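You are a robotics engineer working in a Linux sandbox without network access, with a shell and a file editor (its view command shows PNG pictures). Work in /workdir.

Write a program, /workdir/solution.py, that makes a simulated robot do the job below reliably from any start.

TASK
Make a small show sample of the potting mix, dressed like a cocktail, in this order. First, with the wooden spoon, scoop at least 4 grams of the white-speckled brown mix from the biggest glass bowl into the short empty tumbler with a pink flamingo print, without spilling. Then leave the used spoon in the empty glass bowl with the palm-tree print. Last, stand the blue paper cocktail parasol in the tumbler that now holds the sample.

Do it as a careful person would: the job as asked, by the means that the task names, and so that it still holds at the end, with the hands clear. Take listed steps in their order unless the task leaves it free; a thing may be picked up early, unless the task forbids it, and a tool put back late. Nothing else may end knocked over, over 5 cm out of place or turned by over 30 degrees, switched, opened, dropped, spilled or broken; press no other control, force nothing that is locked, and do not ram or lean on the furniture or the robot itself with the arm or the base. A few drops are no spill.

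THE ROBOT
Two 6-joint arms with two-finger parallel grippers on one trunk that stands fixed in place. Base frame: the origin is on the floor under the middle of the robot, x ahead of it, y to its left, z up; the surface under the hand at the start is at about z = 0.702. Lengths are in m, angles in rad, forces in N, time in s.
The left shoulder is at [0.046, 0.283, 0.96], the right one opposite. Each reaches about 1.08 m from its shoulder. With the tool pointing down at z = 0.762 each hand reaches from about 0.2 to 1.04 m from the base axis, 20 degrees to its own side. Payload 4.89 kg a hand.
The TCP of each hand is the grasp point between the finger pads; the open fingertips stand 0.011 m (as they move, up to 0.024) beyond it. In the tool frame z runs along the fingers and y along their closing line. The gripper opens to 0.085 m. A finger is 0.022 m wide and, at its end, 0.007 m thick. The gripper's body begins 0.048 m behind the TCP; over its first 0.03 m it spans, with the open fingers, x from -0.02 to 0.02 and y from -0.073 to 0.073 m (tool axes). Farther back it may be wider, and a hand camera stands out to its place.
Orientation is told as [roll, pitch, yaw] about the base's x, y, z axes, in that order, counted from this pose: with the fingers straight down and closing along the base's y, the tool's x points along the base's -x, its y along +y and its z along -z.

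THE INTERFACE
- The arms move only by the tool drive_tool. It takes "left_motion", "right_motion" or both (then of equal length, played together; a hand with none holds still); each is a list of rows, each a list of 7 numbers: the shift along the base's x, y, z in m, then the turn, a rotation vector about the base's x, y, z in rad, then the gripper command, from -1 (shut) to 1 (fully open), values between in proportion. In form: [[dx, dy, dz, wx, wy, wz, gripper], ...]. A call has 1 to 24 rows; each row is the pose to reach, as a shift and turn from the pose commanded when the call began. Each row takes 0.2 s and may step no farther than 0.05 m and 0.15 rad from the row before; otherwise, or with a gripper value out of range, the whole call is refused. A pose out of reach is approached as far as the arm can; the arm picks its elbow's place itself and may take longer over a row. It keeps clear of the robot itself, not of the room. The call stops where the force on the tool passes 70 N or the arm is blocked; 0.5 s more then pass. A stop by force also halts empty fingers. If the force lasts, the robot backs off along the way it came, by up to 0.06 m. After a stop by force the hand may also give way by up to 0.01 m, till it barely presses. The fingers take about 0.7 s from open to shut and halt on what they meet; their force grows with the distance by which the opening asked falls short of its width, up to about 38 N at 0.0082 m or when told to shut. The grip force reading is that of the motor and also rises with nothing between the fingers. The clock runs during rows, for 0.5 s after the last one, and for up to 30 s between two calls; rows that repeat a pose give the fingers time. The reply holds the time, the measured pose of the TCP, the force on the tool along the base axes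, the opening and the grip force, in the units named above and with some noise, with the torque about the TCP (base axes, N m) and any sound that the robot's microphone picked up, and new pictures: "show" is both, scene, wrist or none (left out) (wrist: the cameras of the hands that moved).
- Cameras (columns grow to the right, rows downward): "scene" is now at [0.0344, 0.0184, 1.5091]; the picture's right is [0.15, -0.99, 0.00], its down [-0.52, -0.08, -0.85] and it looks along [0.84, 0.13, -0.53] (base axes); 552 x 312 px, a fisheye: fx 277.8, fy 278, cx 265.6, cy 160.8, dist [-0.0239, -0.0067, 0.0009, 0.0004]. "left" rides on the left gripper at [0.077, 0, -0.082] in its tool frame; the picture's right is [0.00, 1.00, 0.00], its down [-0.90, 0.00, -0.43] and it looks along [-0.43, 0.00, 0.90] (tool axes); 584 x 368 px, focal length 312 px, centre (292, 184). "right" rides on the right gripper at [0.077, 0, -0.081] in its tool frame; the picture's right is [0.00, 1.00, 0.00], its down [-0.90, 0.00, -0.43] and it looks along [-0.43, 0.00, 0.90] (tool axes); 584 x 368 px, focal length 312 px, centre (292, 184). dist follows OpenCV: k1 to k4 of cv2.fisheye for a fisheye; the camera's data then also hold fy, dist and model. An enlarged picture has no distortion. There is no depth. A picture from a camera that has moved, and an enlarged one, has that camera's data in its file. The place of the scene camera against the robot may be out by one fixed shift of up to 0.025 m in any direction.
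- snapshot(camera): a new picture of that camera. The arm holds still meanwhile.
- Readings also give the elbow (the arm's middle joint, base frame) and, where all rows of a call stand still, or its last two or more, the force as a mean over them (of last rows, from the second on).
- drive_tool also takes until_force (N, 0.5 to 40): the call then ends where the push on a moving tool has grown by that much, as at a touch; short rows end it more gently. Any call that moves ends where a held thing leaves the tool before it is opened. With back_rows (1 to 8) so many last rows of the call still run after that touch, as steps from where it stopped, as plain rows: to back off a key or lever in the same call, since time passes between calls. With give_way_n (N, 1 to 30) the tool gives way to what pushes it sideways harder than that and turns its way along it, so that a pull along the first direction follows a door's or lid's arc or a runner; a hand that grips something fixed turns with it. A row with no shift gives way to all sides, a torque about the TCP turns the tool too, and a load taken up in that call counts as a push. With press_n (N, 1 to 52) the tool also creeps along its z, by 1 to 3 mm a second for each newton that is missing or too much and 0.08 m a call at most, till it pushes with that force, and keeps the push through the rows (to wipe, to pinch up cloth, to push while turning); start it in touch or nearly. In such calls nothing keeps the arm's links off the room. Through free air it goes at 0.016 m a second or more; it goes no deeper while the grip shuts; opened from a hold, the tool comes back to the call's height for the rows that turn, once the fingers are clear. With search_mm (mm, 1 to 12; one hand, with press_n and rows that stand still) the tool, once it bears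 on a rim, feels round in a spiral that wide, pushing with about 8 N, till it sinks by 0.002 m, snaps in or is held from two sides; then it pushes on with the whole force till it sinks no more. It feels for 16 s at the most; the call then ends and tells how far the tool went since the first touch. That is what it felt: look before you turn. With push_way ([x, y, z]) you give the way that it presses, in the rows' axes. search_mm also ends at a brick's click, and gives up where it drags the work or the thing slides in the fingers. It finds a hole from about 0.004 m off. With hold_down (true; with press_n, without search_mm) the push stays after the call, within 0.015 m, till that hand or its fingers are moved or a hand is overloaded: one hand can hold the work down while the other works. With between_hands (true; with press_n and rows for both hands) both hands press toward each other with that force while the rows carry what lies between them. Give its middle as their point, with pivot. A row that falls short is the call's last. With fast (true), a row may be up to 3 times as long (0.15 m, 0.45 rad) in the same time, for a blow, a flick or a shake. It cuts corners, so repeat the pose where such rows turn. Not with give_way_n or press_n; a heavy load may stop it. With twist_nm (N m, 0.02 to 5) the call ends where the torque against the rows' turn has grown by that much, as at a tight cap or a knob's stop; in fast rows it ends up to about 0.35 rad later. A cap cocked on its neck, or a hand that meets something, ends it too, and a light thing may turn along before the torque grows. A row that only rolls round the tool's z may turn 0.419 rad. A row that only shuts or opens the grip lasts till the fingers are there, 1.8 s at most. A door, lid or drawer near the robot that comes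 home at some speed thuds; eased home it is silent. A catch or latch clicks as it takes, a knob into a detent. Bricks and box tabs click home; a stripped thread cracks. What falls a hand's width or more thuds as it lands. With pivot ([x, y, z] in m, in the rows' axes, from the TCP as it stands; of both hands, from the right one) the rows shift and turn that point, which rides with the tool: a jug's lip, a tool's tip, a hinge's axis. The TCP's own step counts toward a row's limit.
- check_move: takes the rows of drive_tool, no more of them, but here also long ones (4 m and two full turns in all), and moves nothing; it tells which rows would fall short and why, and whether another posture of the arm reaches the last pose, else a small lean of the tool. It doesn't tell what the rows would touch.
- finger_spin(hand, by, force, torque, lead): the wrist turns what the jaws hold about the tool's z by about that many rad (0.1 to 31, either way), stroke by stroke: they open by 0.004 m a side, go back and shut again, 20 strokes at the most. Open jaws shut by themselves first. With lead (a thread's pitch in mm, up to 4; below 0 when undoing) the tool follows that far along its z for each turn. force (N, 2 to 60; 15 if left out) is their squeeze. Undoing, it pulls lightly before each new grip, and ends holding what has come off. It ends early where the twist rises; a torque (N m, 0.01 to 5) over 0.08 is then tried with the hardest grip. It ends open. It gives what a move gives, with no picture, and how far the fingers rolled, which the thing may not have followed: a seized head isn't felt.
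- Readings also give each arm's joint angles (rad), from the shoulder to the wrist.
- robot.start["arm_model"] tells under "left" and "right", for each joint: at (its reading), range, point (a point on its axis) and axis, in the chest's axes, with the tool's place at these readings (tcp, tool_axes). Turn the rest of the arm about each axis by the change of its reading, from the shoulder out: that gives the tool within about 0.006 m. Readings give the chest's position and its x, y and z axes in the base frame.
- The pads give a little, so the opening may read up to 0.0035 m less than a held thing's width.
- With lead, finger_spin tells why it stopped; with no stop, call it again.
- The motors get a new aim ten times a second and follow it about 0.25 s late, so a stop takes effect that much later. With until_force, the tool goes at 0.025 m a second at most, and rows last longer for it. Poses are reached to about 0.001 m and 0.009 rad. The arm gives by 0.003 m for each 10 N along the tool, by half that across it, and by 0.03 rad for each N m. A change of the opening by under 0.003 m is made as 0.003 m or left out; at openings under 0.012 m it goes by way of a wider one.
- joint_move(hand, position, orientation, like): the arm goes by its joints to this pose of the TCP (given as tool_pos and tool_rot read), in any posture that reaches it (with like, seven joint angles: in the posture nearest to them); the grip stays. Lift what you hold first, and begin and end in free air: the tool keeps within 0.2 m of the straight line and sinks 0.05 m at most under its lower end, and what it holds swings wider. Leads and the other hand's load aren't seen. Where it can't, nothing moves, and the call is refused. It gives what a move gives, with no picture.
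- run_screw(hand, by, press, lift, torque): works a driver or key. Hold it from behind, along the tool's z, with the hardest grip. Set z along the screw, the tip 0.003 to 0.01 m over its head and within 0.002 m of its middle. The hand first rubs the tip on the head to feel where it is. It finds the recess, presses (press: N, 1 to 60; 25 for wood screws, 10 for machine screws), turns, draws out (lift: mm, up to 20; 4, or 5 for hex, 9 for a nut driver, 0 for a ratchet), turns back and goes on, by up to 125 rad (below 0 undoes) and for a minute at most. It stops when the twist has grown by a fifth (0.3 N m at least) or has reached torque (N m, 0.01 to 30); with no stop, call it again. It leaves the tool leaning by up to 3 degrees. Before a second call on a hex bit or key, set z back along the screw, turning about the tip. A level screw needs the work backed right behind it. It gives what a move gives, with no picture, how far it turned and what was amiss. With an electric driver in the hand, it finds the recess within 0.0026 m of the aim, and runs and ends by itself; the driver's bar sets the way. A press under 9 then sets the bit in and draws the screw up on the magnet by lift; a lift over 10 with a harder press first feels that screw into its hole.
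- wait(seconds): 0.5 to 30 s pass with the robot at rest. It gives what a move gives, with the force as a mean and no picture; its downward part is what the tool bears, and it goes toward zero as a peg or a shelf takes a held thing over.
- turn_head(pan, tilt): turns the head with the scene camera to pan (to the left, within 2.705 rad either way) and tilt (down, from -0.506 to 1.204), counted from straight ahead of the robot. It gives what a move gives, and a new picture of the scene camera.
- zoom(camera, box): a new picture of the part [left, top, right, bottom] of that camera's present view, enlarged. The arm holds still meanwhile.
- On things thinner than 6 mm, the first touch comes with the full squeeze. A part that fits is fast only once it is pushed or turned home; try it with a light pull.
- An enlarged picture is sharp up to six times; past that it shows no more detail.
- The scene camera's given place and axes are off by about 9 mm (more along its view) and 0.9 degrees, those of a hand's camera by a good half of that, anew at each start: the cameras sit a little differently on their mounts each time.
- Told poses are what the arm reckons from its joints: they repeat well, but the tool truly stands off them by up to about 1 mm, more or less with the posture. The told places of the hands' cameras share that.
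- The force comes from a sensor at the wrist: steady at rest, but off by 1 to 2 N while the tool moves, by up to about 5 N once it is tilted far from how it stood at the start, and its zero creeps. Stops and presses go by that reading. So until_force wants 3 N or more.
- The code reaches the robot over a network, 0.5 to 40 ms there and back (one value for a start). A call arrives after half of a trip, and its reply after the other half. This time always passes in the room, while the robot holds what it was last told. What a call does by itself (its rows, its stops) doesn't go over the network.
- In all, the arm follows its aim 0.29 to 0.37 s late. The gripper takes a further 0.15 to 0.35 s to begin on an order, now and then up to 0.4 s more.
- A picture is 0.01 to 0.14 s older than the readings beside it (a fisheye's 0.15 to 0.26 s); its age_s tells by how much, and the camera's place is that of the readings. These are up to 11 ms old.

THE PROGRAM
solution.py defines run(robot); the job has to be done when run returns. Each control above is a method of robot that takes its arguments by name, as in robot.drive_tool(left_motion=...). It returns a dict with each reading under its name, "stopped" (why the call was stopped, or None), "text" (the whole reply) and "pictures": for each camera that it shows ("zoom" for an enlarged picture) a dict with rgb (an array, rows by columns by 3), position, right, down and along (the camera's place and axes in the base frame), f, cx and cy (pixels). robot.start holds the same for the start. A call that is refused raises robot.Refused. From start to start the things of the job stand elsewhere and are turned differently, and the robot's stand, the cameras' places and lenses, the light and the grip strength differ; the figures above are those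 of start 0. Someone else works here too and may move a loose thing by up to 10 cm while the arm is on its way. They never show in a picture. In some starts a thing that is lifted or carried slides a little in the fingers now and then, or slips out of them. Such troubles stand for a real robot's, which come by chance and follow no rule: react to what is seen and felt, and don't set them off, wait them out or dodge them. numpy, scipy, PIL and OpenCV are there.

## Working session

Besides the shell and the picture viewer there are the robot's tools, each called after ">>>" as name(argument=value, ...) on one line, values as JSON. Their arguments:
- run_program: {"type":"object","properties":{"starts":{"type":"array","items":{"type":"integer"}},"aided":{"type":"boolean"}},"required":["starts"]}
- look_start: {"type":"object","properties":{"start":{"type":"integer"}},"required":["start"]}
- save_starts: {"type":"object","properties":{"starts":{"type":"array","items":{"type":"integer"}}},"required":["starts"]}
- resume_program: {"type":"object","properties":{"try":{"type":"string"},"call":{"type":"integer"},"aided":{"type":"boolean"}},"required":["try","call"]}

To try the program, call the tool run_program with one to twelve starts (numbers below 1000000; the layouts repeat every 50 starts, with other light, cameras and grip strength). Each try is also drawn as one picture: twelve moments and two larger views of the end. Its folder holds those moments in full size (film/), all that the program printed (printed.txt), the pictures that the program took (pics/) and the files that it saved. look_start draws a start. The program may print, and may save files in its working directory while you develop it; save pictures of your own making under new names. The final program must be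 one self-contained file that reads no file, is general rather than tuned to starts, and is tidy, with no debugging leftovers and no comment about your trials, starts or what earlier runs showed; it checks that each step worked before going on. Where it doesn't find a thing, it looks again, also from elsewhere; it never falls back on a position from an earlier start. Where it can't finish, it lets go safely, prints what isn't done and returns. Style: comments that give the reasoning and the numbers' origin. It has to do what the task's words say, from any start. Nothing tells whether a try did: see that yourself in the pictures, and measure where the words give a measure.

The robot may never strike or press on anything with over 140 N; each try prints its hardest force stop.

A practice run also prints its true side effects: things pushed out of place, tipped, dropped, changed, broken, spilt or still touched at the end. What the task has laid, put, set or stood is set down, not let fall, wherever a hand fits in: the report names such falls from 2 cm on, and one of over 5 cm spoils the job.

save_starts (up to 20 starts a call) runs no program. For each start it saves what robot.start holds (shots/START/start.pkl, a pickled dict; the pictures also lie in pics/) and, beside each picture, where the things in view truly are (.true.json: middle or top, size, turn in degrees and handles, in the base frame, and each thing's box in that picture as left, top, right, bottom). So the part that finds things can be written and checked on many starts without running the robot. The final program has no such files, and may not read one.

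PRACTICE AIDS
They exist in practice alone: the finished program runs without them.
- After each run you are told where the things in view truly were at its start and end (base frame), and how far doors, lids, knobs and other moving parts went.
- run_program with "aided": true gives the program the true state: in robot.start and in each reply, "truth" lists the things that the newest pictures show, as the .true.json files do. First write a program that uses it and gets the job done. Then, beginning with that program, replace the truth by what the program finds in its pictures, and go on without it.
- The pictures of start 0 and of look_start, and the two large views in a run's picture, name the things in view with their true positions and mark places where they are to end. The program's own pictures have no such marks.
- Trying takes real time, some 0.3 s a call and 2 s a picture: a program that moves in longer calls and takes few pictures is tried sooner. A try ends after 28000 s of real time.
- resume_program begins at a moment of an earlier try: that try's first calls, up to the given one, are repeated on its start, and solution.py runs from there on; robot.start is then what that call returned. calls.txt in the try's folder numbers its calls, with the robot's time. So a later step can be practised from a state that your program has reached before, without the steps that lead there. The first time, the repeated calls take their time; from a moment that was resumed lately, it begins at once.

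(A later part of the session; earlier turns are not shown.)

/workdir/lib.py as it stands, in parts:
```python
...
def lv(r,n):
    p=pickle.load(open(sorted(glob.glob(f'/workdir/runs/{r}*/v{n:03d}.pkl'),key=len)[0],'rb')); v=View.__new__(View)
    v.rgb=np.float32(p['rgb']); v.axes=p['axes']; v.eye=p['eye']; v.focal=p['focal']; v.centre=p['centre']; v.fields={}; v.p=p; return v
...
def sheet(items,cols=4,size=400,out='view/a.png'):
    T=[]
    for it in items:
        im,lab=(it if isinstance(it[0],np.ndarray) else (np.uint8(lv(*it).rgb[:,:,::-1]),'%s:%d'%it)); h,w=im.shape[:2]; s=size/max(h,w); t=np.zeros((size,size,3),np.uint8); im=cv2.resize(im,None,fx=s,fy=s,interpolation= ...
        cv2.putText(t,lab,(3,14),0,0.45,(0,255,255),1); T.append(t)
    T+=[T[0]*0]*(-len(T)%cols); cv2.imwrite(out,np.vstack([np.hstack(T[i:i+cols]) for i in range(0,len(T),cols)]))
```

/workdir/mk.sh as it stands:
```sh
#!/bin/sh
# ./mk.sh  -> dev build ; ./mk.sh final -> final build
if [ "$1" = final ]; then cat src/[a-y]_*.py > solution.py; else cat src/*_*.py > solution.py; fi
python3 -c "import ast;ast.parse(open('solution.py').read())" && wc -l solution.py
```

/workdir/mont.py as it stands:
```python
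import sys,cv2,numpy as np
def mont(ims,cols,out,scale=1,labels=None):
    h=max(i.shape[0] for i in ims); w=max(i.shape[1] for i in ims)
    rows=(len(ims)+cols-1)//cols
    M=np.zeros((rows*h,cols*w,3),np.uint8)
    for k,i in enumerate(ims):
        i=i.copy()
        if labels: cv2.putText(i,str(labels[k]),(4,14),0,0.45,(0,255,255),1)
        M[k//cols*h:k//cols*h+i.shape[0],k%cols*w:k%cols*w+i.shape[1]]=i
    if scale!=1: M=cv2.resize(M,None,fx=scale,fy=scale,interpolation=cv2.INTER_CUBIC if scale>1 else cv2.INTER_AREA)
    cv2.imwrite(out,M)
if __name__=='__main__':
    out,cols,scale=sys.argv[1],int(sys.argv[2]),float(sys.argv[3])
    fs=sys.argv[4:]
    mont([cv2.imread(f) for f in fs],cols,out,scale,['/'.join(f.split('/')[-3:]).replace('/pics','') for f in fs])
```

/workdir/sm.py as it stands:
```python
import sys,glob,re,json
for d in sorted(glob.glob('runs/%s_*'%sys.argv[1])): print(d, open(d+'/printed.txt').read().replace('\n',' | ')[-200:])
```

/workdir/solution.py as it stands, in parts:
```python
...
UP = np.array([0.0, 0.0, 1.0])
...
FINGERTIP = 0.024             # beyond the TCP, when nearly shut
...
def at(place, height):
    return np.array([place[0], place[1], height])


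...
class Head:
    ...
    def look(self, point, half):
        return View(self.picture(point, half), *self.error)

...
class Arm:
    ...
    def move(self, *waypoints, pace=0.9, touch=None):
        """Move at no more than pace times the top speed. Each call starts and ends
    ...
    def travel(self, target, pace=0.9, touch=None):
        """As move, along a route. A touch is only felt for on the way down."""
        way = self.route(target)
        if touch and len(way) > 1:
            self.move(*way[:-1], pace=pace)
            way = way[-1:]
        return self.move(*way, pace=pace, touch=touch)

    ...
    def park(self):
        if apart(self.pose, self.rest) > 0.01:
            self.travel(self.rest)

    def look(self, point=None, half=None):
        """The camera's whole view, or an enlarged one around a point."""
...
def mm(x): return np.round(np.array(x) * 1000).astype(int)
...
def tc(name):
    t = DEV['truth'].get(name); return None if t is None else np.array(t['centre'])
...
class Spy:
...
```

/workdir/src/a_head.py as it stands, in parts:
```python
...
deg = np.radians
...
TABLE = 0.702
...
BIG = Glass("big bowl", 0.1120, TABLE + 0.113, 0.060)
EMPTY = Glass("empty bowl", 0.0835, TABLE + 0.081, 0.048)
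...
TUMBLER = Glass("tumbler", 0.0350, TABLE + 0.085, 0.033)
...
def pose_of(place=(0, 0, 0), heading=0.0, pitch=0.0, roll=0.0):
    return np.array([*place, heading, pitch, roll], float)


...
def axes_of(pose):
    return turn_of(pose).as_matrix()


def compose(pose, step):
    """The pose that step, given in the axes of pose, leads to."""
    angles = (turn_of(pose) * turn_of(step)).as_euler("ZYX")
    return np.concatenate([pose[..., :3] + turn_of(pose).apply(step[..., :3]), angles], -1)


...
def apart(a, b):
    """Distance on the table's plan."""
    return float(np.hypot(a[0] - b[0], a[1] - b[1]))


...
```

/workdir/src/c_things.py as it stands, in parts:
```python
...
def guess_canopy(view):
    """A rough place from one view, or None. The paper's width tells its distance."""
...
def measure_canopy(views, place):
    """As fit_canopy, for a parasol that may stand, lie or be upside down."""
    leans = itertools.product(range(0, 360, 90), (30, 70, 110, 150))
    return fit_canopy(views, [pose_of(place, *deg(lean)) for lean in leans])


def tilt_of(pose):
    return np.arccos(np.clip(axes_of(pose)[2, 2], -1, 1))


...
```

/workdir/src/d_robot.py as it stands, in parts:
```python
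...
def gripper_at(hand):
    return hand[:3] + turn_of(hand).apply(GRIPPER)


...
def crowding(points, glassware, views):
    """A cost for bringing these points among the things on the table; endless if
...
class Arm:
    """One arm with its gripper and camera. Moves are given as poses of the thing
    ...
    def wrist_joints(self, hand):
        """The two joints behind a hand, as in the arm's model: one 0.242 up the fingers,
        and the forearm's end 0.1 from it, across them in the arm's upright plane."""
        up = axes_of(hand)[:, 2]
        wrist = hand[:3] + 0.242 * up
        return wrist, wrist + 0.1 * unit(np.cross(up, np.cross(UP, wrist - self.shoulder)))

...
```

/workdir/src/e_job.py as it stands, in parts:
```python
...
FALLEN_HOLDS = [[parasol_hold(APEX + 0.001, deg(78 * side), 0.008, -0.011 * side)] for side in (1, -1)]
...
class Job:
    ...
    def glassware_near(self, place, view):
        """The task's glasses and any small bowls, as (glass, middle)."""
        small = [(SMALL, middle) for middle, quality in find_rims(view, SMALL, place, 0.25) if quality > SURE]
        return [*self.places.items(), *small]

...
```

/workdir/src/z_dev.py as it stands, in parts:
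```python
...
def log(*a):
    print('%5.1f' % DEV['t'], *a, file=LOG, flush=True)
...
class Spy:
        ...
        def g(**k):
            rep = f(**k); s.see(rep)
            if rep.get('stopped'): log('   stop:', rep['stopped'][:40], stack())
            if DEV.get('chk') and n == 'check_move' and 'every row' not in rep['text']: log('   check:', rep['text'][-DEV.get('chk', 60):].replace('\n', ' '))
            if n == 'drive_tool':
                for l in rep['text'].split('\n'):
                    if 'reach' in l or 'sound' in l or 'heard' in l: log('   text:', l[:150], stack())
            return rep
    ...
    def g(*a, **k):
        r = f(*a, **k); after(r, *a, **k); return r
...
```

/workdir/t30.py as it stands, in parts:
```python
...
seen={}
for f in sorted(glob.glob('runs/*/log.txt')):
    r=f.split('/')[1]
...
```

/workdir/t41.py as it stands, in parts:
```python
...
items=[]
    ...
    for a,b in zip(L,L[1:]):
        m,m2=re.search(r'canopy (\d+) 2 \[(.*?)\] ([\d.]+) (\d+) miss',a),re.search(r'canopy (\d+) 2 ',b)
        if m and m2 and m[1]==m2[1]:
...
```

View /workdir/runs/079_start305/film.png

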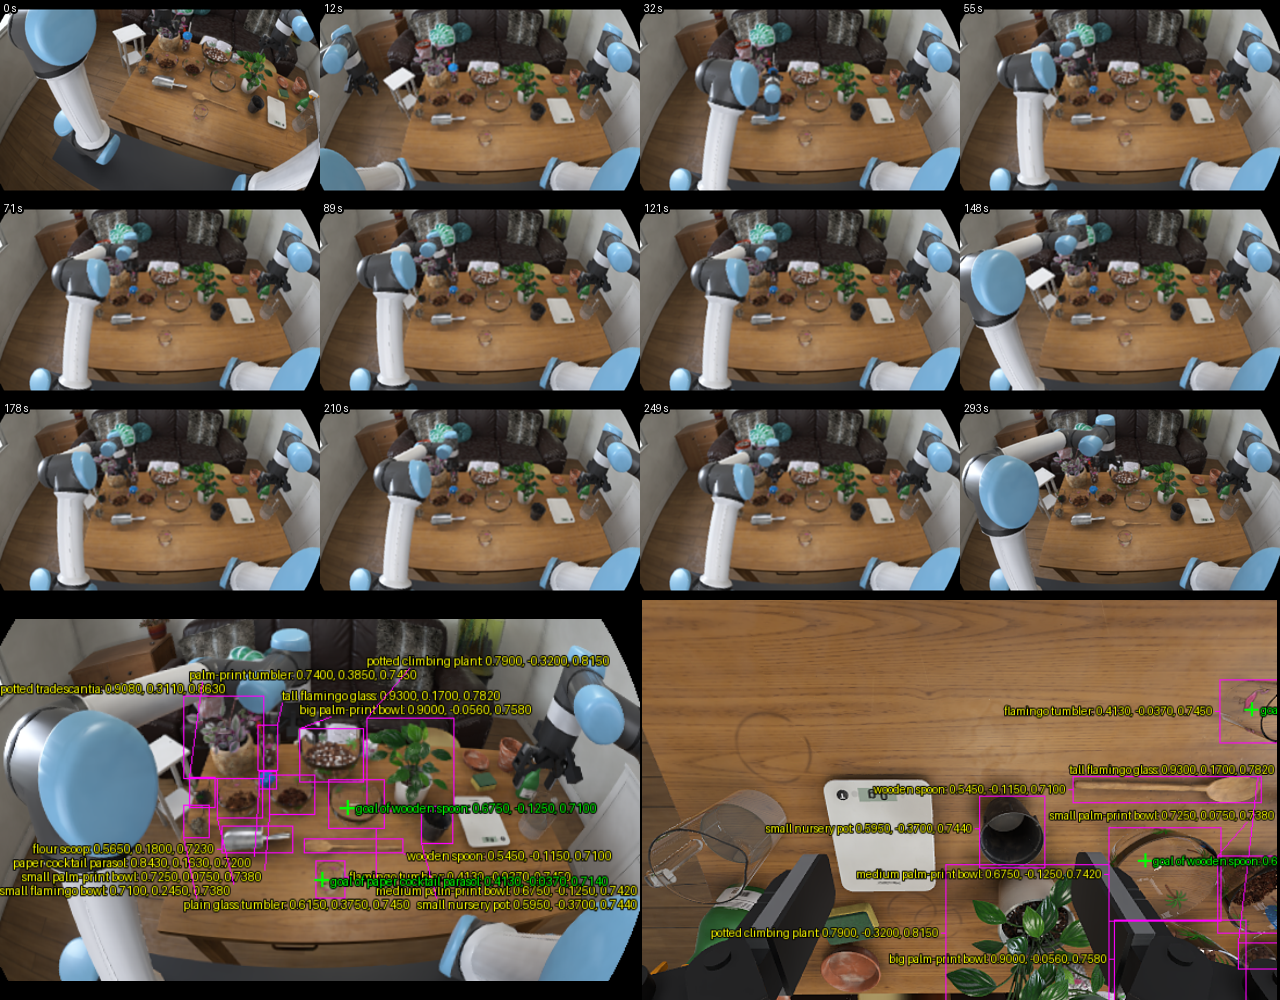

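```bash
cd /workdir && for s in 278 279 300 301 302 303 304; do echo == $s; grep -A8 -m1 DROPPED runs/079_start$s/log.txt | grep 'DROPPED\|easiest\|stop\|taken' | sed 's/  */ /g' | cut -c1-130; done; sed -n 95,125p runs/079_start305/calls.txt | cut -c1-200; cat lib.py | head -50; cat loads.py
```

```text
== 278
 38.8 DROPPED 0 ([0.846, 0.164, 0.72], 70)
 44.0 easiest 7 26 78.0 [-5.7 8.7 -1.7]
== 279
 42.4 DROPPED 0 ([0.848, 0.201, 0.72], 70)
 47.9 easiest 7 26 78.0 [ 15.4 8.6 -10.7]
== 300
 42.5 DROPPED 0 ([0.843, 0.115, 0.72], 70)
 48.4 easiest 7 26 78.0 [-5.7 8.2 -2.2]
== 301
 40.5 DROPPED 0 ([0.84, 0.163, 0.72], 70)
 45.7 easiest 7 26 78.0 [-6.8 7.8 -2.4]
== 302
 41.3 DROPPED 0 ([0.895, 0.115, 0.72], 70)
 47.2 easiest 7 26 78.0 [ -2.2 9.9 -12.4]
 56.8 stop: stopped in row 1 (left hand): the force stand_parasol>take_parasol>close_in
 58.0 parasol taken False 0.0204 
 62.3 easiest 7 26 78.0 [-5.3 9. 1.2]
== 303
 41.4 DROPPED 0 ([0.793, 0.113, 0.72], 70)
 47.0 easiest 7 -51 70.0 [-5.3 0.4 1.4]
 60.1 stop: stopped in row 1 (left hand): the force stand_parasol>take_parasol>close_in
== 304
 41.1 DROPPED 0 ([0.894, 0.166, 0.72], 70)
 46.7 easiest 7 26 78.0 [-5.2 8.9 1.5]
95 61.5 s drive_tool
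96 61.5 s zoom
97 61.8 s snapshot
98 62.2 s check_move
99 62.2 s check_move
100 62.2 s check_move
101 62.3 s check_move
102 62.3 s check_move
103 62.3 s check_move
104 64.7 s drive_tool
105 64.8 s check_move
106 70.7 s drive_tool
107 70.8 s zoom
108 70.8 s check_move
109 73.5 s drive_tool
110 73.5 s zoom
111 73.6 s check_move
112 75.0 s drive_tool
113 75.1 s check_move
114 76.1 s drive_tool
115 76.2 s check_move
116 76.2 s check_move
117 76.2 s check_move
118 76.3 s check_move
119 79.2 s drive_tool
120 79.2 s zoom
121 79.2 s check_move
122 79.3 s check_move
123 80.7 s drive_tool
124 80.8 s zoom
125 81.1 s snapshot
import glob,pickle,time,sys
exec(''.join(open(f).read() for f in sorted(glob.glob('/workdir/src/[a-y]_*.py'))))
from mont import mont
def ld(r,n): return pickle.load(open(f'/workdir/runs/{r}/{n}.pkl','rb'))
def tru(p,name):
    ts=[t for t in (p.get('truth') or []) if t['name']==name]
    return min(ts,key=lambda t:t['centre'][0]) if ts else None
TN,MN,BN,SN,PN='flamingo tumbler','medium palm-print bowl','big palm-print bowl','wooden spoon','paper cocktail parasol'
def hview(p,err,hand=None):
    if hand is None: ax=np.array([p[k] for k in('right','down','along')]).T
    else: ax=axes_of(hpose(p,hand))@CAMERA_AXES
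    return View(p,ax@axes_of(err)@ax.T,ax@err[:3])
def hpose(p,h): return np.r_[p['last'][h+'_tool_pos'],p['last'][h+'_tool_rot'][::-1]]
def tspoon(t):
    c,h=np.array(t['centre']),np.array(t['handles'][0]); return c,h
def draw(v,P,im=None,col=(0,255,0),s=1):
    im=cv2.resize(np.uint8(v.rgb[:,:,::-1]),None,fx=s,fy=s,interpolation=cv2.INTER_CUBIC) if im is None else im
    for u in v.project(np.asarray(P).reshape(-1,3))*s:
        if np.abs(u).max()<5000: cv2.circle(im,(int(u[0]),int(u[1])),1,col,-1)
    return im
def wrap(a): return (a+np.pi)%(2*np.pi)-np.pi
np.set_printoptions(suppress=True,linewidth=200,precision=3)
def lv(r,n):
    p=pickle.load(open(sorted(glob.glob(f'/workdir/runs/{r}*/v{n:03d}.pkl'),key=len)[0],'rb')); v=View.__new__(View)
    v.rgb=np.float32(p['rgb']); v.axes=p['axes']; v.eye=p['eye']; v.focal=p['focal']; v.centre=p['centre']; v.fields={}; v.p=p; return v
mm=lambda x:np.round(np.array(x)*1000,1)
def sheet(items,cols=4,size=400,out='view/a.png'):
    T=[]
    for it in items:
        im,lab=(it if isinstance(it[0],np.ndarray) else (np.uint8(lv(*it).rgb[:,:,::-1]),'%s:%d'%it)); h,w=im.shape[:2]; s=size/max(h,w); t=np.zeros((size,size,3),np.uint8); im=cv2.resize(im,None,fx=s,fy=s,interpolation=cv2.INTER_AREA); t[:im.shape[0],:im.shape[1]]=im[:size,:size]
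        cv2.putText(t,lab,(3,14),0,0.45,(0,255,255),1); T.append(t)
    T+=[T[0]*0]*(-len(T)%cols); cv2.imwrite(out,np.vstack([np.hstack(T[i:i+cols]) for i in range(0,len(T),cols)]))
exec(open('lib.py').read())
import re,sys
def crop(v,pt,half,size=300):
    c=v.project(pt); r=half*v.pixels_per_m(pt)
    M=np.array([[size/2/r,0,size/2-c[0]*size/2/r],[0,size/2/r,size/2-c[1]*size/2/r]])
    return cv2.warpAffine(np.uint8(v.rgb[:,:,::-1]),M,(size,size),flags=cv2.INTER_CUBIC)
if __name__=='__main__':
  items=[]
  for f in sorted(glob.glob('runs/%s_*/log.txt'%sys.argv[1])):
    r=f.split('/')[1]
    for n in [int(m) for m in re.findall(r'scooped (\d+)',open(f).read())][:int(sys.argv[2])]:
        for k in (0,2):
            v=lv(r,n+k); sp=compose(v.p['right'],inverse(v.p['hold']))
            items.append((crop(v,spoon_point(sp,0.035),0.065),f'{r[4:]} {n+k}'))
  sheet(items,cols=4,size=300)
```

```bash
cd /workdir && cat > t43.py <<'EOF'
exec(open('loads.py').read().split("if __name__")[0])
r,n=sys.argv[1],int(sys.argv[2])
vs=[lv(r,n-1),lv(r,n)]; view=lv(r,n+1)
pose,miss=measure_canopy(vs,guess_canopy(vs[0])); print(pose,miss)
j=Job.__new__(Job); j.places={g:view.p['places'][g.name] for g in (BIG,EMPTY,TUMBLER)}; j.bad_grips=[]
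arm=Arm.__new__(Arm); arm.shoulder=np.array([0.046,0.283,0.96]); arm.rest=pose_of((0.4,0.45,1.12))
gl=j.glassware_near(pose,view); print([(g.name,p) for g,p in gl])
out=[]
for rank,holds in enumerate(FALLEN_HOLDS):
  for hold in holds:
    for t in range(0,360,15):
        h=compose(pose_of(heading=deg(t)),hold); hand=compose(pose,h); pts=gripper_at(hand); w,f=arm.wrist_joints(hand)
        if pts[:,2].min()<TABLE+0.001 or f[2]<TUMBLER.rim+0.06 or not deg(-150)<hand[3]<deg(120): continue
        cr=[crowding(pts+b*axes_of(hand)[:,2],gl,[view]) for b in (0,0.06,0.12)]
        c=[0.5*rank,2*tilt_of(hand),0.2*abs(hand[3]),2*apart(w,arm.rest),*cr]
        out.append((sum(c),rank,np.degrees(hand[3:]).round(),np.round(c,2)))
for o in sorted(out,key=lambda o:o[0])[:14]: print('%.2f'%o[0],*o[1:])
sheet([(np.uint8(v.rgb[:,:,::-1]),str(k)) for k,v in enumerate([*vs,view,lv(r,n+2)])],cols=2,size=600)
EOF
python3 t43.py 079_start305 15
```

```text
[ 0.814  0.168  0.729  1.571  0.22  -1.207] 0.0002700424815293554
[('big bowl', array([ 0.9  , -0.056,  0.815])), ('empty bowl', array([ 0.675, -0.125,  0.783])), ('tumbler', array([ 0.413, -0.037,  0.787])), ('small bowl', array([0.725, 0.076, 0.775])), ('small bowl', array([0.708, 0.243, 0.775]))]
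2.96 0 [ -2.   9. -13.] [0.   0.54 0.01 0.97 1.38 0.07 0.  ]
7.72 3 [-4. 30.  2.] [1.5  1.06 0.02 1.3  1.63 2.08 0.14]
7.97 5 [-4. 30.  2.] [2.5  1.06 0.02 1.28 1.38 1.7  0.03]
7.97 5 [ -7.  30. -15.] [2.5  1.16 0.03 1.23 1.63 1.38 0.05]
10.75 3 [-4. 45.  2.] [1.5  1.58 0.01 1.4  1.98 3.2  1.07]
10.80 5 [-4. 45.  2.] [2.5  1.58 0.01 1.38 1.79 2.74 0.8 ]
11.33 5 [-13.  44. -18.] [2.5  1.65 0.04 1.33 2.01 2.7  1.09]
14.64 5 [15. 58. 30.] [2.5  2.17 0.05 1.49 1.51 4.11 2.81]
15.64 3 [-3. 60.  3.] [1.5  2.11 0.01 1.48 2.11 4.67 3.76]
15.82 5 [-3. 60.  3.] [2.5  2.11 0.01 1.45 1.98 4.4  3.37]
16.98 5 [-21.  58. -25.] [2.5  2.15 0.07 1.42 2.2  4.45 4.18]
inf 0 [-16.  14.  58.] [0.   2.07 0.05 1.24  inf  inf  inf]
inf 0 [-14.  12.  44.] [0.   1.58 0.05 1.2   inf  inf 0.09]
inf 0 [-11.  10.  30.] [0.   1.09 0.04 1.16  inf 1.22 0.  ]
```

View /workdir/view/a.png

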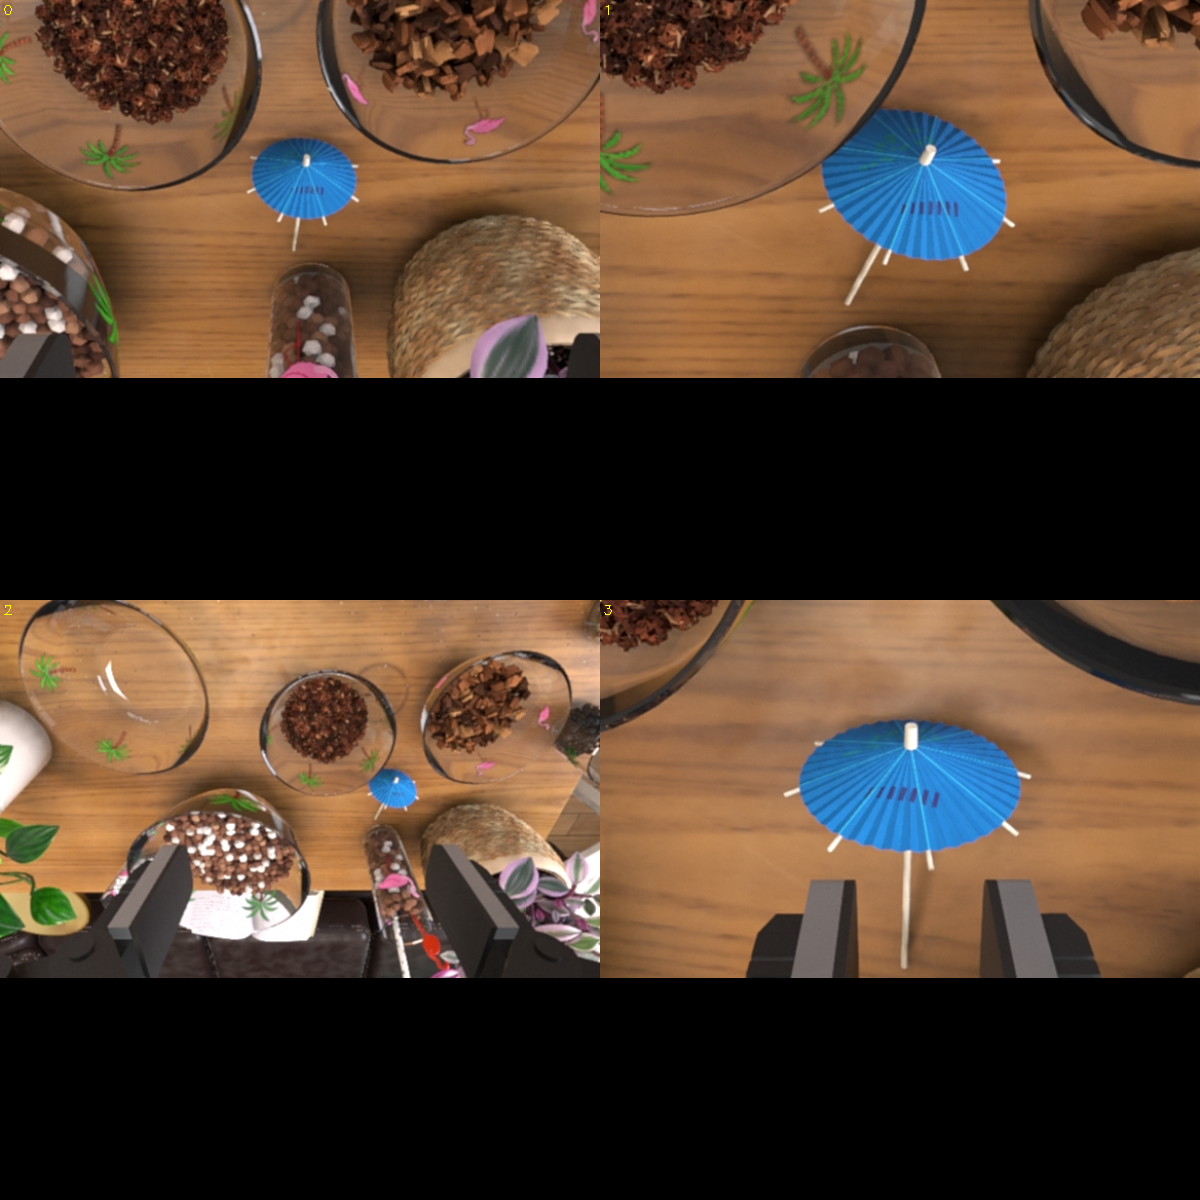

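```bash
cd /workdir && tail -n 32 runs/079_start303/log.txt | sed 's/  */ /g' | cut -c1-130; echo; tail -n 30 runs/079_start304/log.txt | sed 's/  */ /g' | cut -c1-130; echo; awk '/DROPPED/{n=NR} {a[NR]=$0} END{for(i=n;i<=NR;i++)print a[i]}' runs/079_start279/log.txt | grep -v canopy | sed 's/  */ /g' | cut -c1-100 | head -30; python3 - <<'EOF'
exec(open('lib.py').read())
v=lv('079_start305',16)
for k in ('potted tradescantia','tall flamingo glass','flamingo stirrer','spotted paper straw'): print({a:b for a,b in v.p['truth'][k].items() if a!='box'})
EOF
```

```text
 76.0 canopy 23 2 [763 117 731] 69.6 70 miss 0.2 [0 1 0]
 78.4 canopy 24 1 [792 112 696] 69.6 70 miss 4.4 [-23 0 39]
 81.9 canopy 25 1 [919 91 584] 69.6 70 miss 4.1 [-84 -5 201]
 84.5 parasol taken True 0.0035 [0 0 0]
 84.5 easiest 1 26 78.0 [ 49.4 71.6 -11.2]
 89.4 track 27 tumbler 0.0 q 0.51 [0 0]
 90.6 track 28 tumbler 0.0 q 0.54 [0 0]
 98.1 parasol set -150.0 [-1 0 -1]
104.8 canopy 30 2 [256 -55 791] 7.7 9 miss 0.2 [-1 -2 1]
104.8 track 31 tumbler 0.0 q 0.48 [0 0]
116.7 canopy 36 2 [256 -55 792] 12.0 9 miss 0.3 [2 0 0]
116.7 easiest 1 35 0.0 [-1.2 -7.3 9.5]
119.9 canopy 37 1 [255 -55 794] 12.0 9 miss 0.3 [ 3 0 -2]
119.9 canopy 37 1 [255 -55 794] 12.0 9 miss 0.3 [ 3 0 -2]
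121.1 canopy 38 1 [255 -55 793] 12.0 9 miss 0.3 [ 3 1 -1]
121.1 canopy 38 2 [256 -54 792] 9.7 9 miss 0.2 [ 0 0 -1]
122.3 canopy 39 1 [256 -54 791] 9.7 9 miss 0.1 [0 0 1]
122.3 canopy 39 3 [256 -54 792] 9.4 9 miss 0.2 [0 0 0]
126.3 canopy 40 1 [256 -54 791] 9.4 9 miss 0.1 [0 0 1]
128.3 stop: stopped in row 7 (left hand): the held t take_parasol
128.3 text: heard: thud take_parasol
128.3 * MOVED paper cocktail parasol [ -3 0 -17] tilt 112 find_parasol>overviews
128.3 * MOVED paper cocktail parasol [ -5 -1 -18] tilt 125 find_parasol>overviews
132.3 * MOVED paper cocktail parasol [-10 -30 -62] tilt 140 find_parasol>overviews
132.3 text: heard: thud find_parasol>overviews
Traceback (most recent call last):
 File "solution.py", line 1582, in run
 hold = j.take_parasol(j.find_parasol(), 0.002)
 ~~~~~~~~~~~~~~^^
 File "solution.py", line 1307, in find_parasol
 raise GiveUp("the parasol is nowhere to be seen")
<run_path>.GiveUp: the parasol is nowhere to be seen

247.7 canopy 74 2 [909 151 730] 68.8 70 miss 0.3 [-2 1 1]
247.7 easiest 7 26 78.0 [-32.7 9.8 17.2]
256.2 canopy 76 1 [909 151 732] 68.8 70 miss 0.2 [-1 1 0]
256.2 canopy 76 1 [909 151 732] 68.8 70 miss 0.2 [-1 1 0]
258.9 canopy 77 1 [909 150 731] 68.8 70 miss 0.3 [-1 0 1]
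258.9 canopy 77 2 [908 150 732] 69.6 70 miss 0.1 [0 1 0]
261.3 canopy 78 1 [918 150 715] 69.6 70 miss 4.1 [-13 -2 14]
264.7 canopy 79 1 [1011 76 534] 69.6 70 miss 3.7 [-111 -88 186]
267.3 parasol taken True 0.0032 [ 1 1 -1]
267.3 easiest 1 26 78.0 [ 59.2 72.4 -16.5]
Traceback (most recent call last):
 File "solution.py", line 1593, in run
 j.stand_parasol(); print('ok', state()[1], int(DEV['t'] - t0))
 ~~~~~~~~~~~~~~~^^
 File "solution.py", line 1445, in stand_parasol
 set_at = self.set_parasol(hold, BARE_SIDES[settings % 3])
 File "solution.py", line 1522, in g
 r = f(*a, **k); after(r, *a, **k); return r
 File "solution.py", line 1426, in set_parasol
 if self.close_in(arm, [carrying(over, hold), over], lambda: self.glass_stands(TUMBLER, arm)):
 ~~~~~~~~~~~~~^^^^^^^^^^^^^^^^^^^^^^^^^^^^^^^^^^^^^^^^^^^^^^^^^^^^^^^^^^^^^^^^^^^^^^^^^^^^
 File "solution.py", line 1066, in close_in
 if not (go(stage, pace=pace, touch=touch) and all_still()):
 ~~^^^^^^^^^^^^^^^^^^^^^^^^^^^^^^^
 File "solution.py", line 794, in travel
 return self.move(*way, pace=pace, touch=touch)
 ~~~~~~~~~^^^^^^^^^^^^^^^^^^^^^^^^^^^^^^
 File "solution.py", line 769, in move
 raise OutOfReach(f"a place is out of the {self.side} arm's reach")
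<run_path>.OutOfReach: a place is out of the left arm's reach

223.8 DROPPED 0.12182377620638925 ([0.892, 0.181, 0.72], 70)
229.5 easiest 7 26 78.0 [ 15.1 10.2 -25. ]
237.6 stop: stopped in row 3 (left hand): the force stand_parasol>take_parasol>close_in
237.6 parasol taken False 0.02 
242.1 easiest 7 26 78.0 [ 12.1 9. -10.9]
255.3 stop: stopped in row 2 (left hand): the force stand_parasol>take_parasol>close_in
256.4 parasol taken False 0.02 
260.9 easiest 7 26 78.0 [ 20.2 14.2 -53.3]
269.2 stop: stopped in row 4 (left hand): the force stand_parasol>take_parasol>close_in
269.2 parasol taken False 0.02 
273.7 * MOVED potted tradescantia [-1 2 0] tilt 0 stand_parasol>find_parasol>measure_parasol
275.3 easiest 7 26 78.0 [ 17.8 12.1 -39.1]
283.2 stop: stopped in row 4 (left hand): the force stand_parasol>take_parasol>close_in
283.2 parasol taken False 0.0204 
288.4 easiest 7 26 78.0 [ 12.1 9.5 -10.8]
301.6 stop: stopped in row 2 (left hand): the force stand_parasol>take_parasol>close_in
302.8 parasol taken False 0.0204 
307.2 easiest 7 26 78.0 [ 17.8 11.9 -39.2]
315.2 stop: stopped in row 4 (left hand): the force stand_parasol>take_parasol>close_in
315.2 parasol taken False 0.0204 
320.5 easiest 7 26 78.0 [ 12.4 9. -10.8]
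333.8 stop: stopped in row 2 (left hand): the force stand_parasol>take_parasol>close_in
334.9 parasol taken False 0.02 
339.4 easiest 7 -51 70.0 [8.6 0.6 3.3]
347.5 stop: stopped in row 4 (left hand): the force stand_parasol>take_parasol>close_in
347.5 parasol taken False 0.0204 
352.3 easiest 7 26 78.0 [ 17.9 12. -39.1]
360.4 stop: stopped in row 4 (left hand): the force stand_parasol>take_parasol>close_in
360.4 parasol taken False 0.0196 
365.6 easiest 7 26 78.0 [ 12.4 8.9 -10.8]
{'name': 'potted tradescantia', 'centre': [0.909, 0.308, 0.863], 'size': [0.268, 0.2, 0.323], 'yaw': -90.0, 'tilt': 0, 'foot_top_z': [0.702, 1.025]}
{'name': 'tall flamingo glass', 'centre': [0.929, 0.17, 0.782], 'size': [0.062, 0.06, 0.16], 'yaw': -90.0, 'tilt': 0, 'foot_top_z': [0.702, 0.862]}
{'name': 'flamingo stirrer', 'centre': [0.936, 0.178, 0.808], 'size': [0.021, 0.006, 0.196], 'yaw': -88.0, 'tilt': 15, 'foot_top_z': [0.711, 0.906]}
{'name': 'spotted paper straw', 'centre': [0.942, 0.164, 0.825], 'size': [0.007, 0.006, 0.23], 'yaw': -85.0, 'tilt': 17, 'foot_top_z': [0.714, 0.936]}
```

View /workdir/runs/079_start303/film.png

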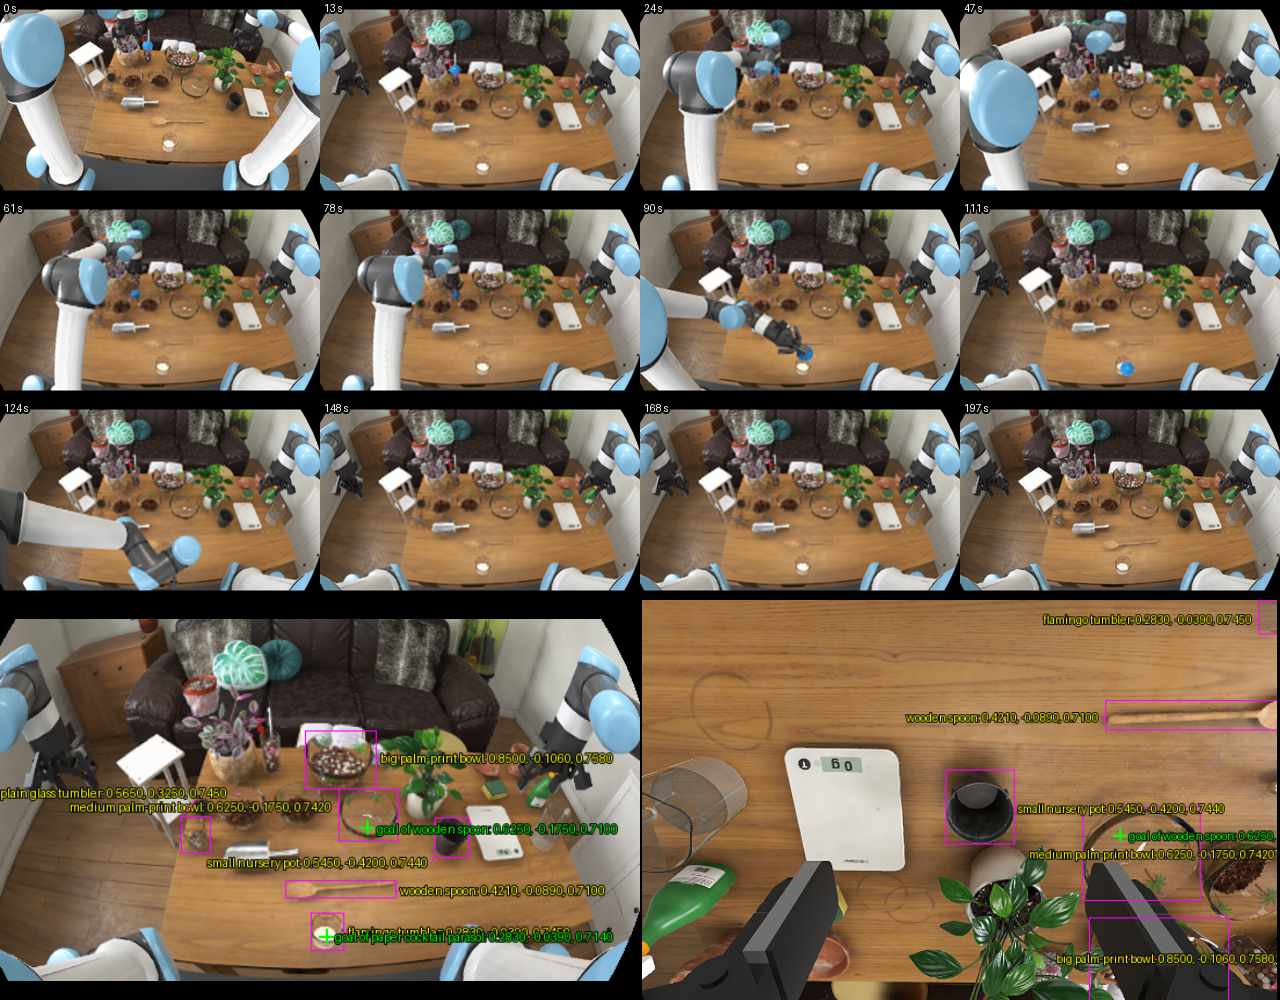

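```bash
cd /workdir && cat > t44.py <<'EOF'
exec(open('loads.py').read().split("if __name__")[0])
tot=0
for f in sorted(glob.glob('runs/*/log.txt')):
    r=f.split('/')[1]; T=open(f).read()
    if 'DROPPED' in T or 'poured' not in T or 'parasol taken True' not in T: continue
    tot+=1
    L=[re.sub(' +',' ',l).strip() for l in T.split('\n')]
    first=next(l for l in L if 'canopy' in l); p0=np.array([int(x) for x in re.search(r'\[(.*?)\]',first)[1].split()])
    for i,l in enumerate(L):
        if 'left hand): the held' in l:
            nx=next((x for x in L[i:] if 'canopy' in x and ' 2 [' in x),None)
            if nx is None: print(r,'none'); continue
            p=np.array([int(x) for x in re.search(r'\[(.*?)\]',nx)[1].split()])
            rest=L[i:]; print(r[:3],r[9:],l.split('stand_parasol>')[-1][:22],(p-p0)[:2],p[2],nx.split('] ')[1][:9],'miss',sum('taken False' in x for x in rest),'done' if 'Done' in open(f.replace('log.txt','printed.txt')).read() else 'FAIL')
print(tot)
EOF
python3 t44.py
```

```text
033_start18 none
044 56 set_parasol>close_in [-300  -73] 717 32.6 148  miss 0 done
044 56 take_parasol [-497    8] 730 69.8 70 m miss 0 done
046 113 set_parasol>close_in [-414  -94] 715 30.5 148  miss 7 FAIL
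046 113 set_parasol>close_in [-546  -29] 725 69.4 70 m miss 6 FAIL
071 21 set_parasol>close_in [-441 -149] 729 110.7 70  miss 0 done
071 21 take_parasol [-434   46] 729 68.6 70 m miss 0 done
071 21 take_parasol [-439   38] 729 69.0 70 m miss 0 done
073 205 set_parasol>close_in [-394 -152] 731 109.6 70  miss 0 done
073 205 take_parasol [-475  -14] 729 68.6 70 m miss 0 done
073 205 take_parasol [-477  -18] 730 68.7 70 m miss 0 done
073 205 take_parasol [-479  -18] 729 68.3 70 m miss 0 done
073 224 set_parasol [-551 -131] 783 157.1 26  miss 0 done
073 224 take_parasol [-552 -128] 782 26.5 28 m miss 0 done
073 224 take_parasol [-551 -129] 782 25.7 28 m miss 0 done
073 228 take_parasol [-21   0] 885 39.8 38 m miss 0 done
076 21 set_parasol>close_in [-390 -130] 718 30.0 148  miss 0 done
076 21 take_parasol [-450   17] 729 68.9 70 m miss 0 done
076 250 take_parasol [-38   0] 717 30.5 148  miss 1 done
076 251 take_parasol [-91 -10] 710 40.3 70 m miss 0 done
076 253 set_parasol>close_in [-553 -178] 782 155.7 26  miss 2 done
076 253 take_parasol [-554 -179] 784 21.1 24 m miss 1 done
077 255 set_parasol>close_in [ -4 -68] 724 64.1 70 m miss 6 done
077 255 set_parasol>close_in [-470  -98] 730 69.3 70 m miss 0 done
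077 259 set_parasol>close_in [-427  -70] 717 29.9 148  miss 0 done
077 259 take_parasol [-427  -43] 717 29.7 148  miss 0 done
077 264 set_parasol>close_in [-195 -126] 757 73.6 74 m miss 0 done
078 271 set_parasol [-566 -181] 782 22.4 26 m miss 0 done
078 273 set_parasol>close_in [-204  -65] 756 69.9 71 m miss 0 done
111
```

```bash
cd /workdir && sed -i 's/range(0,360,15)/range(0,360,5)/' t43.py && grep -A1 DROPPED runs/079_start279/log.txt | tail -1; python3 t43.py 079_start305 15;  python3 t43.py 079_start301 65; n=$(grep -A1 DROPPED runs/079_start279/log.txt | tail -1 | awk '{print $3}'); python3 t43.py 079_start279 $n
```

```text
229.5   canopy 73 2 [862 178 731] 69.0 70 miss 0.2 [-1  2  0]
[ 0.814  0.168  0.729  1.571  0.22  -1.207] 0.0002700424815293554
[('big bowl', array([ 0.9  , -0.056,  0.815])), ('empty bowl', array([ 0.675, -0.125,  0.783])), ('tumbler', array([ 0.413, -0.037,  0.787])), ('small bowl', array([0.725, 0.076, 0.775])), ('small bowl', array([0.708, 0.243, 0.775]))]
2.66 0 [-3.  8. -8.] [0.   0.41 0.01 0.99 1.16 0.09 0.  ]
2.82 0 [-4.  8. -3.] [0.   0.31 0.01 1.01 1.36 0.12 0.  ]
2.96 0 [ -2.   9. -13.] [0.   0.54 0.01 0.97 1.38 0.07 0.  ]
7.58 3 [-3. 30.  7.] [1.5  1.08 0.01 1.32 1.56 2.02 0.09]
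7.72 3 [-4. 30.  2.] [1.5  1.06 0.02 1.3  1.63 2.08 0.14]
7.74 3 [-5. 30. -4.] [1.5  1.07 0.02 1.29 1.71 2.   0.17]
7.92 5 [-6. 30. -9.] [2.5  1.1  0.02 1.25 1.53 1.48 0.04]
7.95 5 [-5. 30. -4.] [2.5  1.07 0.02 1.26 1.46 1.6  0.04]
7.97 5 [-4. 30.  2.] [2.5  1.06 0.02 1.28 1.38 1.7  0.03]
7.97 5 [ -7.  30. -15.] [2.5  1.16 0.03 1.23 1.63 1.38 0.05]
8.01 5 [-3. 30.  7.] [2.5  1.08 0.01 1.3  1.32 1.77 0.02]
8.02 5 [-2. 30. 13.] [2.5  1.13 0.01 1.31 1.22 1.83 0.01]
8.14 5 [ -8.  30. -20.] [2.5  1.23 0.03 1.21 1.72 1.29 0.15]
10.22 5 [ 2. 45. 15.] [2.5  1.63 0.01 1.41 1.5  2.61 0.56]
[ 0.814  0.116  0.729  3.142  1.191 -0.352] 0.00043900468415493843
[('big bowl', array([ 0.9  , -0.056,  0.815])), ('empty bowl', array([ 0.675, -0.125,  0.783])), ('tumbler', array([0.391, 0.049, 0.787])), ('small bowl', array([0.727, 0.071, 0.775]))]
7.36 3 [21. 30. -2.] [1.5  1.06 0.07 1.24 1.4  1.91 0.17]
7.37 3 [22. 30.  3.] [1.5  1.06 0.08 1.28 1.44 1.86 0.15]
7.52 5 [ 18.  30. -19.] [2.5  1.21 0.06 1.13 1.33 1.11 0.17]
7.59 5 [ 19.  30. -13.] [2.5  1.14 0.07 1.16 1.27 1.34 0.11]
7.64 5 [21. 30. -2.] [2.5  1.06 0.07 1.23 1.2  1.53 0.04]
7.76 5 [20. 30. -8.] [2.5  1.09 0.07 1.19 1.31 1.54 0.06]
7.94 5 [22. 30.  3.] [2.5  1.06 0.08 1.26 1.47 1.53 0.04]
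10.49 5 [26. 45. 10.] [2.5  1.61 0.09 1.36 1.93 2.28 0.73]
10.50 5 [23. 45.  4.] [2.5  1.59 0.08 1.33 1.71 2.47 0.82]
10.55 3 [20. 45. -3.] [1.5  1.58 0.07 1.32 1.71 3.1  1.26]
10.65 5 [20. 45. -3.] [2.5  1.58 0.07 1.3  1.65 2.58 0.96]
10.84 5 [ 14.  45. -16.] [2.5  1.64 0.05 1.25 1.89 2.39 1.13]
10.90 5 [ 12.  44. -23.] [2.5  1.69 0.04 1.22 1.87 2.23 1.36]
10.91 5 [ 17.  45. -10.] [2.5  1.6  0.06 1.27 1.87 2.6  1.  ]
[ 0.862  0.178  0.731  3.142  1.199 -0.157] 0.00016008565500566537
[('big bowl', array([ 0.9  , -0.006,  0.815])), ('empty bowl', array([ 0.675, -0.075,  0.783])), ('tumbler', array([0.305, 0.066, 0.787])), ('small bowl', array([0.724, 0.125, 0.775]))]
2.94 0 [11.  9. -6.] [0.   0.38 0.04 1.06 0.59 0.86 0.  ]
2.99 0 [ 15.  10. -25.] [0.   0.94 0.05 0.96 0.58 0.46 0.  ]
3.00 0 [ 17.  11. -34.] [0.   1.26 0.06 0.91 0.61 0.16 0.  ]
3.02 0 [ 16.  11. -30.] [0.   1.1  0.06 0.93 0.62 0.31 0.  ]
3.02 0 [ 12.   9. -11.] [0.   0.5  0.04 1.04 0.63 0.81 0.  ]
3.03 0 [ 13.   9. -16.] [0.   0.64 0.05 1.01 0.6  0.74 0.  ]
3.04 0 [ 14.  10. -20.] [0.   0.78 0.05 0.98 0.62 0.61 0.  ]
3.05 0 [ 18.  12. -39.] [0.   1.42 0.06 0.89 0.63 0.05 0.  ]
3.12 0 [ 19.  13. -44.] [0.   1.58 0.06 0.86 0.6  0.01 0.  ]
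3.25 0 [ 19.  13. -49.] [0.   1.75 0.07 0.84 0.58 0.   0.01]
3.26 0 [10.  9. -1.] [0.   0.32 0.03 1.09 0.93 0.88 0.  ]
3.43 0 [ 20.  14. -53.] [0.   1.91 0.07 0.82 0.51 0.   0.12]
3.62 0 [ 21.  15. -58.] [0.   2.07 0.07 0.8  0.45 0.01 0.21]
8.08 3 [10. 31.  4.] [1.5  1.09 0.04 1.36 2.58 1.36 0.16]
```

View /workdir/view/a.png

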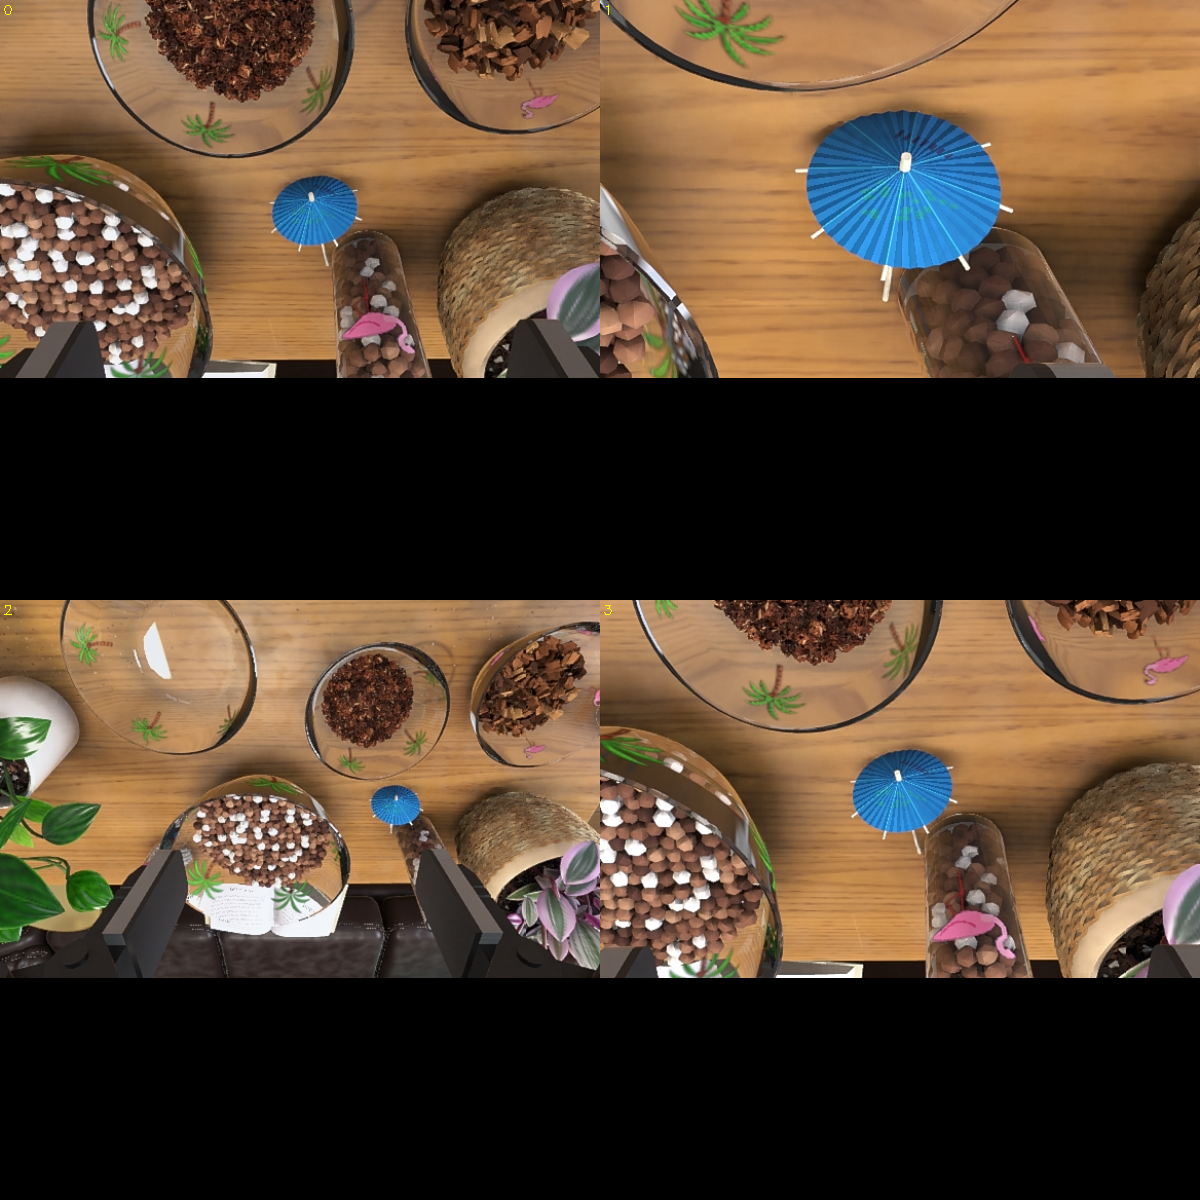

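```bash
cd /workdir && cat > exp_probe.py <<'EOF'

def run(robot):
    spy = Spy(robot); j = Job(spy); arm = j.left
    j.right.park(); arm.park(); j.head.look(np.array([0.8, 0.05, 0.75]), 0.4)
    o = at(tc('paper cocktail parasol')[:2] - (0.921, 0.169), 0)
    arm.width = 0.02
    for x, y, h, p, r in [(0.803,0.168,-2,9,-13),(0.803,0.168,-2,9,-8),(0.803,0.168,-3,9,-3),(0.855,0.164,-5,0,1.5),(0.845,0.164,-5,0,1.5),(0.858,0.138,20,0,3),(0.858,0.138,0,0,3),(0.858,0.138,20,0,13),(0.858,0.138,20,-8,3),
                          (0.857,0.122,12,9,-11),(0.857,0.122,11,9,-1),(0.857,0.122,11,0,-6),(0.857,0.122,11,-9,-6),(0.83,0.2,0,0,10),(0.83,0.2,0,0,0),(0.83,0.2,40,0,0)]:
        tip = pose_of(np.array([x, y, 0.715]) + o, *deg([h, p, r])); hand = compose(tip, pose_of(FINGERTIP * UP))
        try:
            arm.travel(compose(hand, pose_of(0.27 * UP)))
            arm.move(compose(hand, pose_of(0.14 * UP)))
            r0 = spy.wait(seconds=0.5)
            ok = arm.move(hand, touch=4); r1 = spy.wait(seconds=0.5)
            F, T = [(np.array(r1[k]) - r0[k]) @ axes_of(hand) for k in ('left_contact_force', 'left_ft_torque')]
            print((x, y, h, p, r), 'free' if ok else ('short %d' % mm(np.linalg.norm(arm.pose[:3] - hand[:3])), F.round(1), T.round(2), 'foot', mm(np.cross(F, T) / (F @ F + 1e-6))))
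            arm.move(compose(hand, pose_of(0.27 * UP)))
        except GiveUp as e: print((x, y, h, p, r), e)
    arm.park(); j.head.look(np.array([0.8, 0.05, 0.75]), 0.4)
EOF
./mk.sh && cat exp_probe.py >> solution.py
```

```text
1562 solution.py
```

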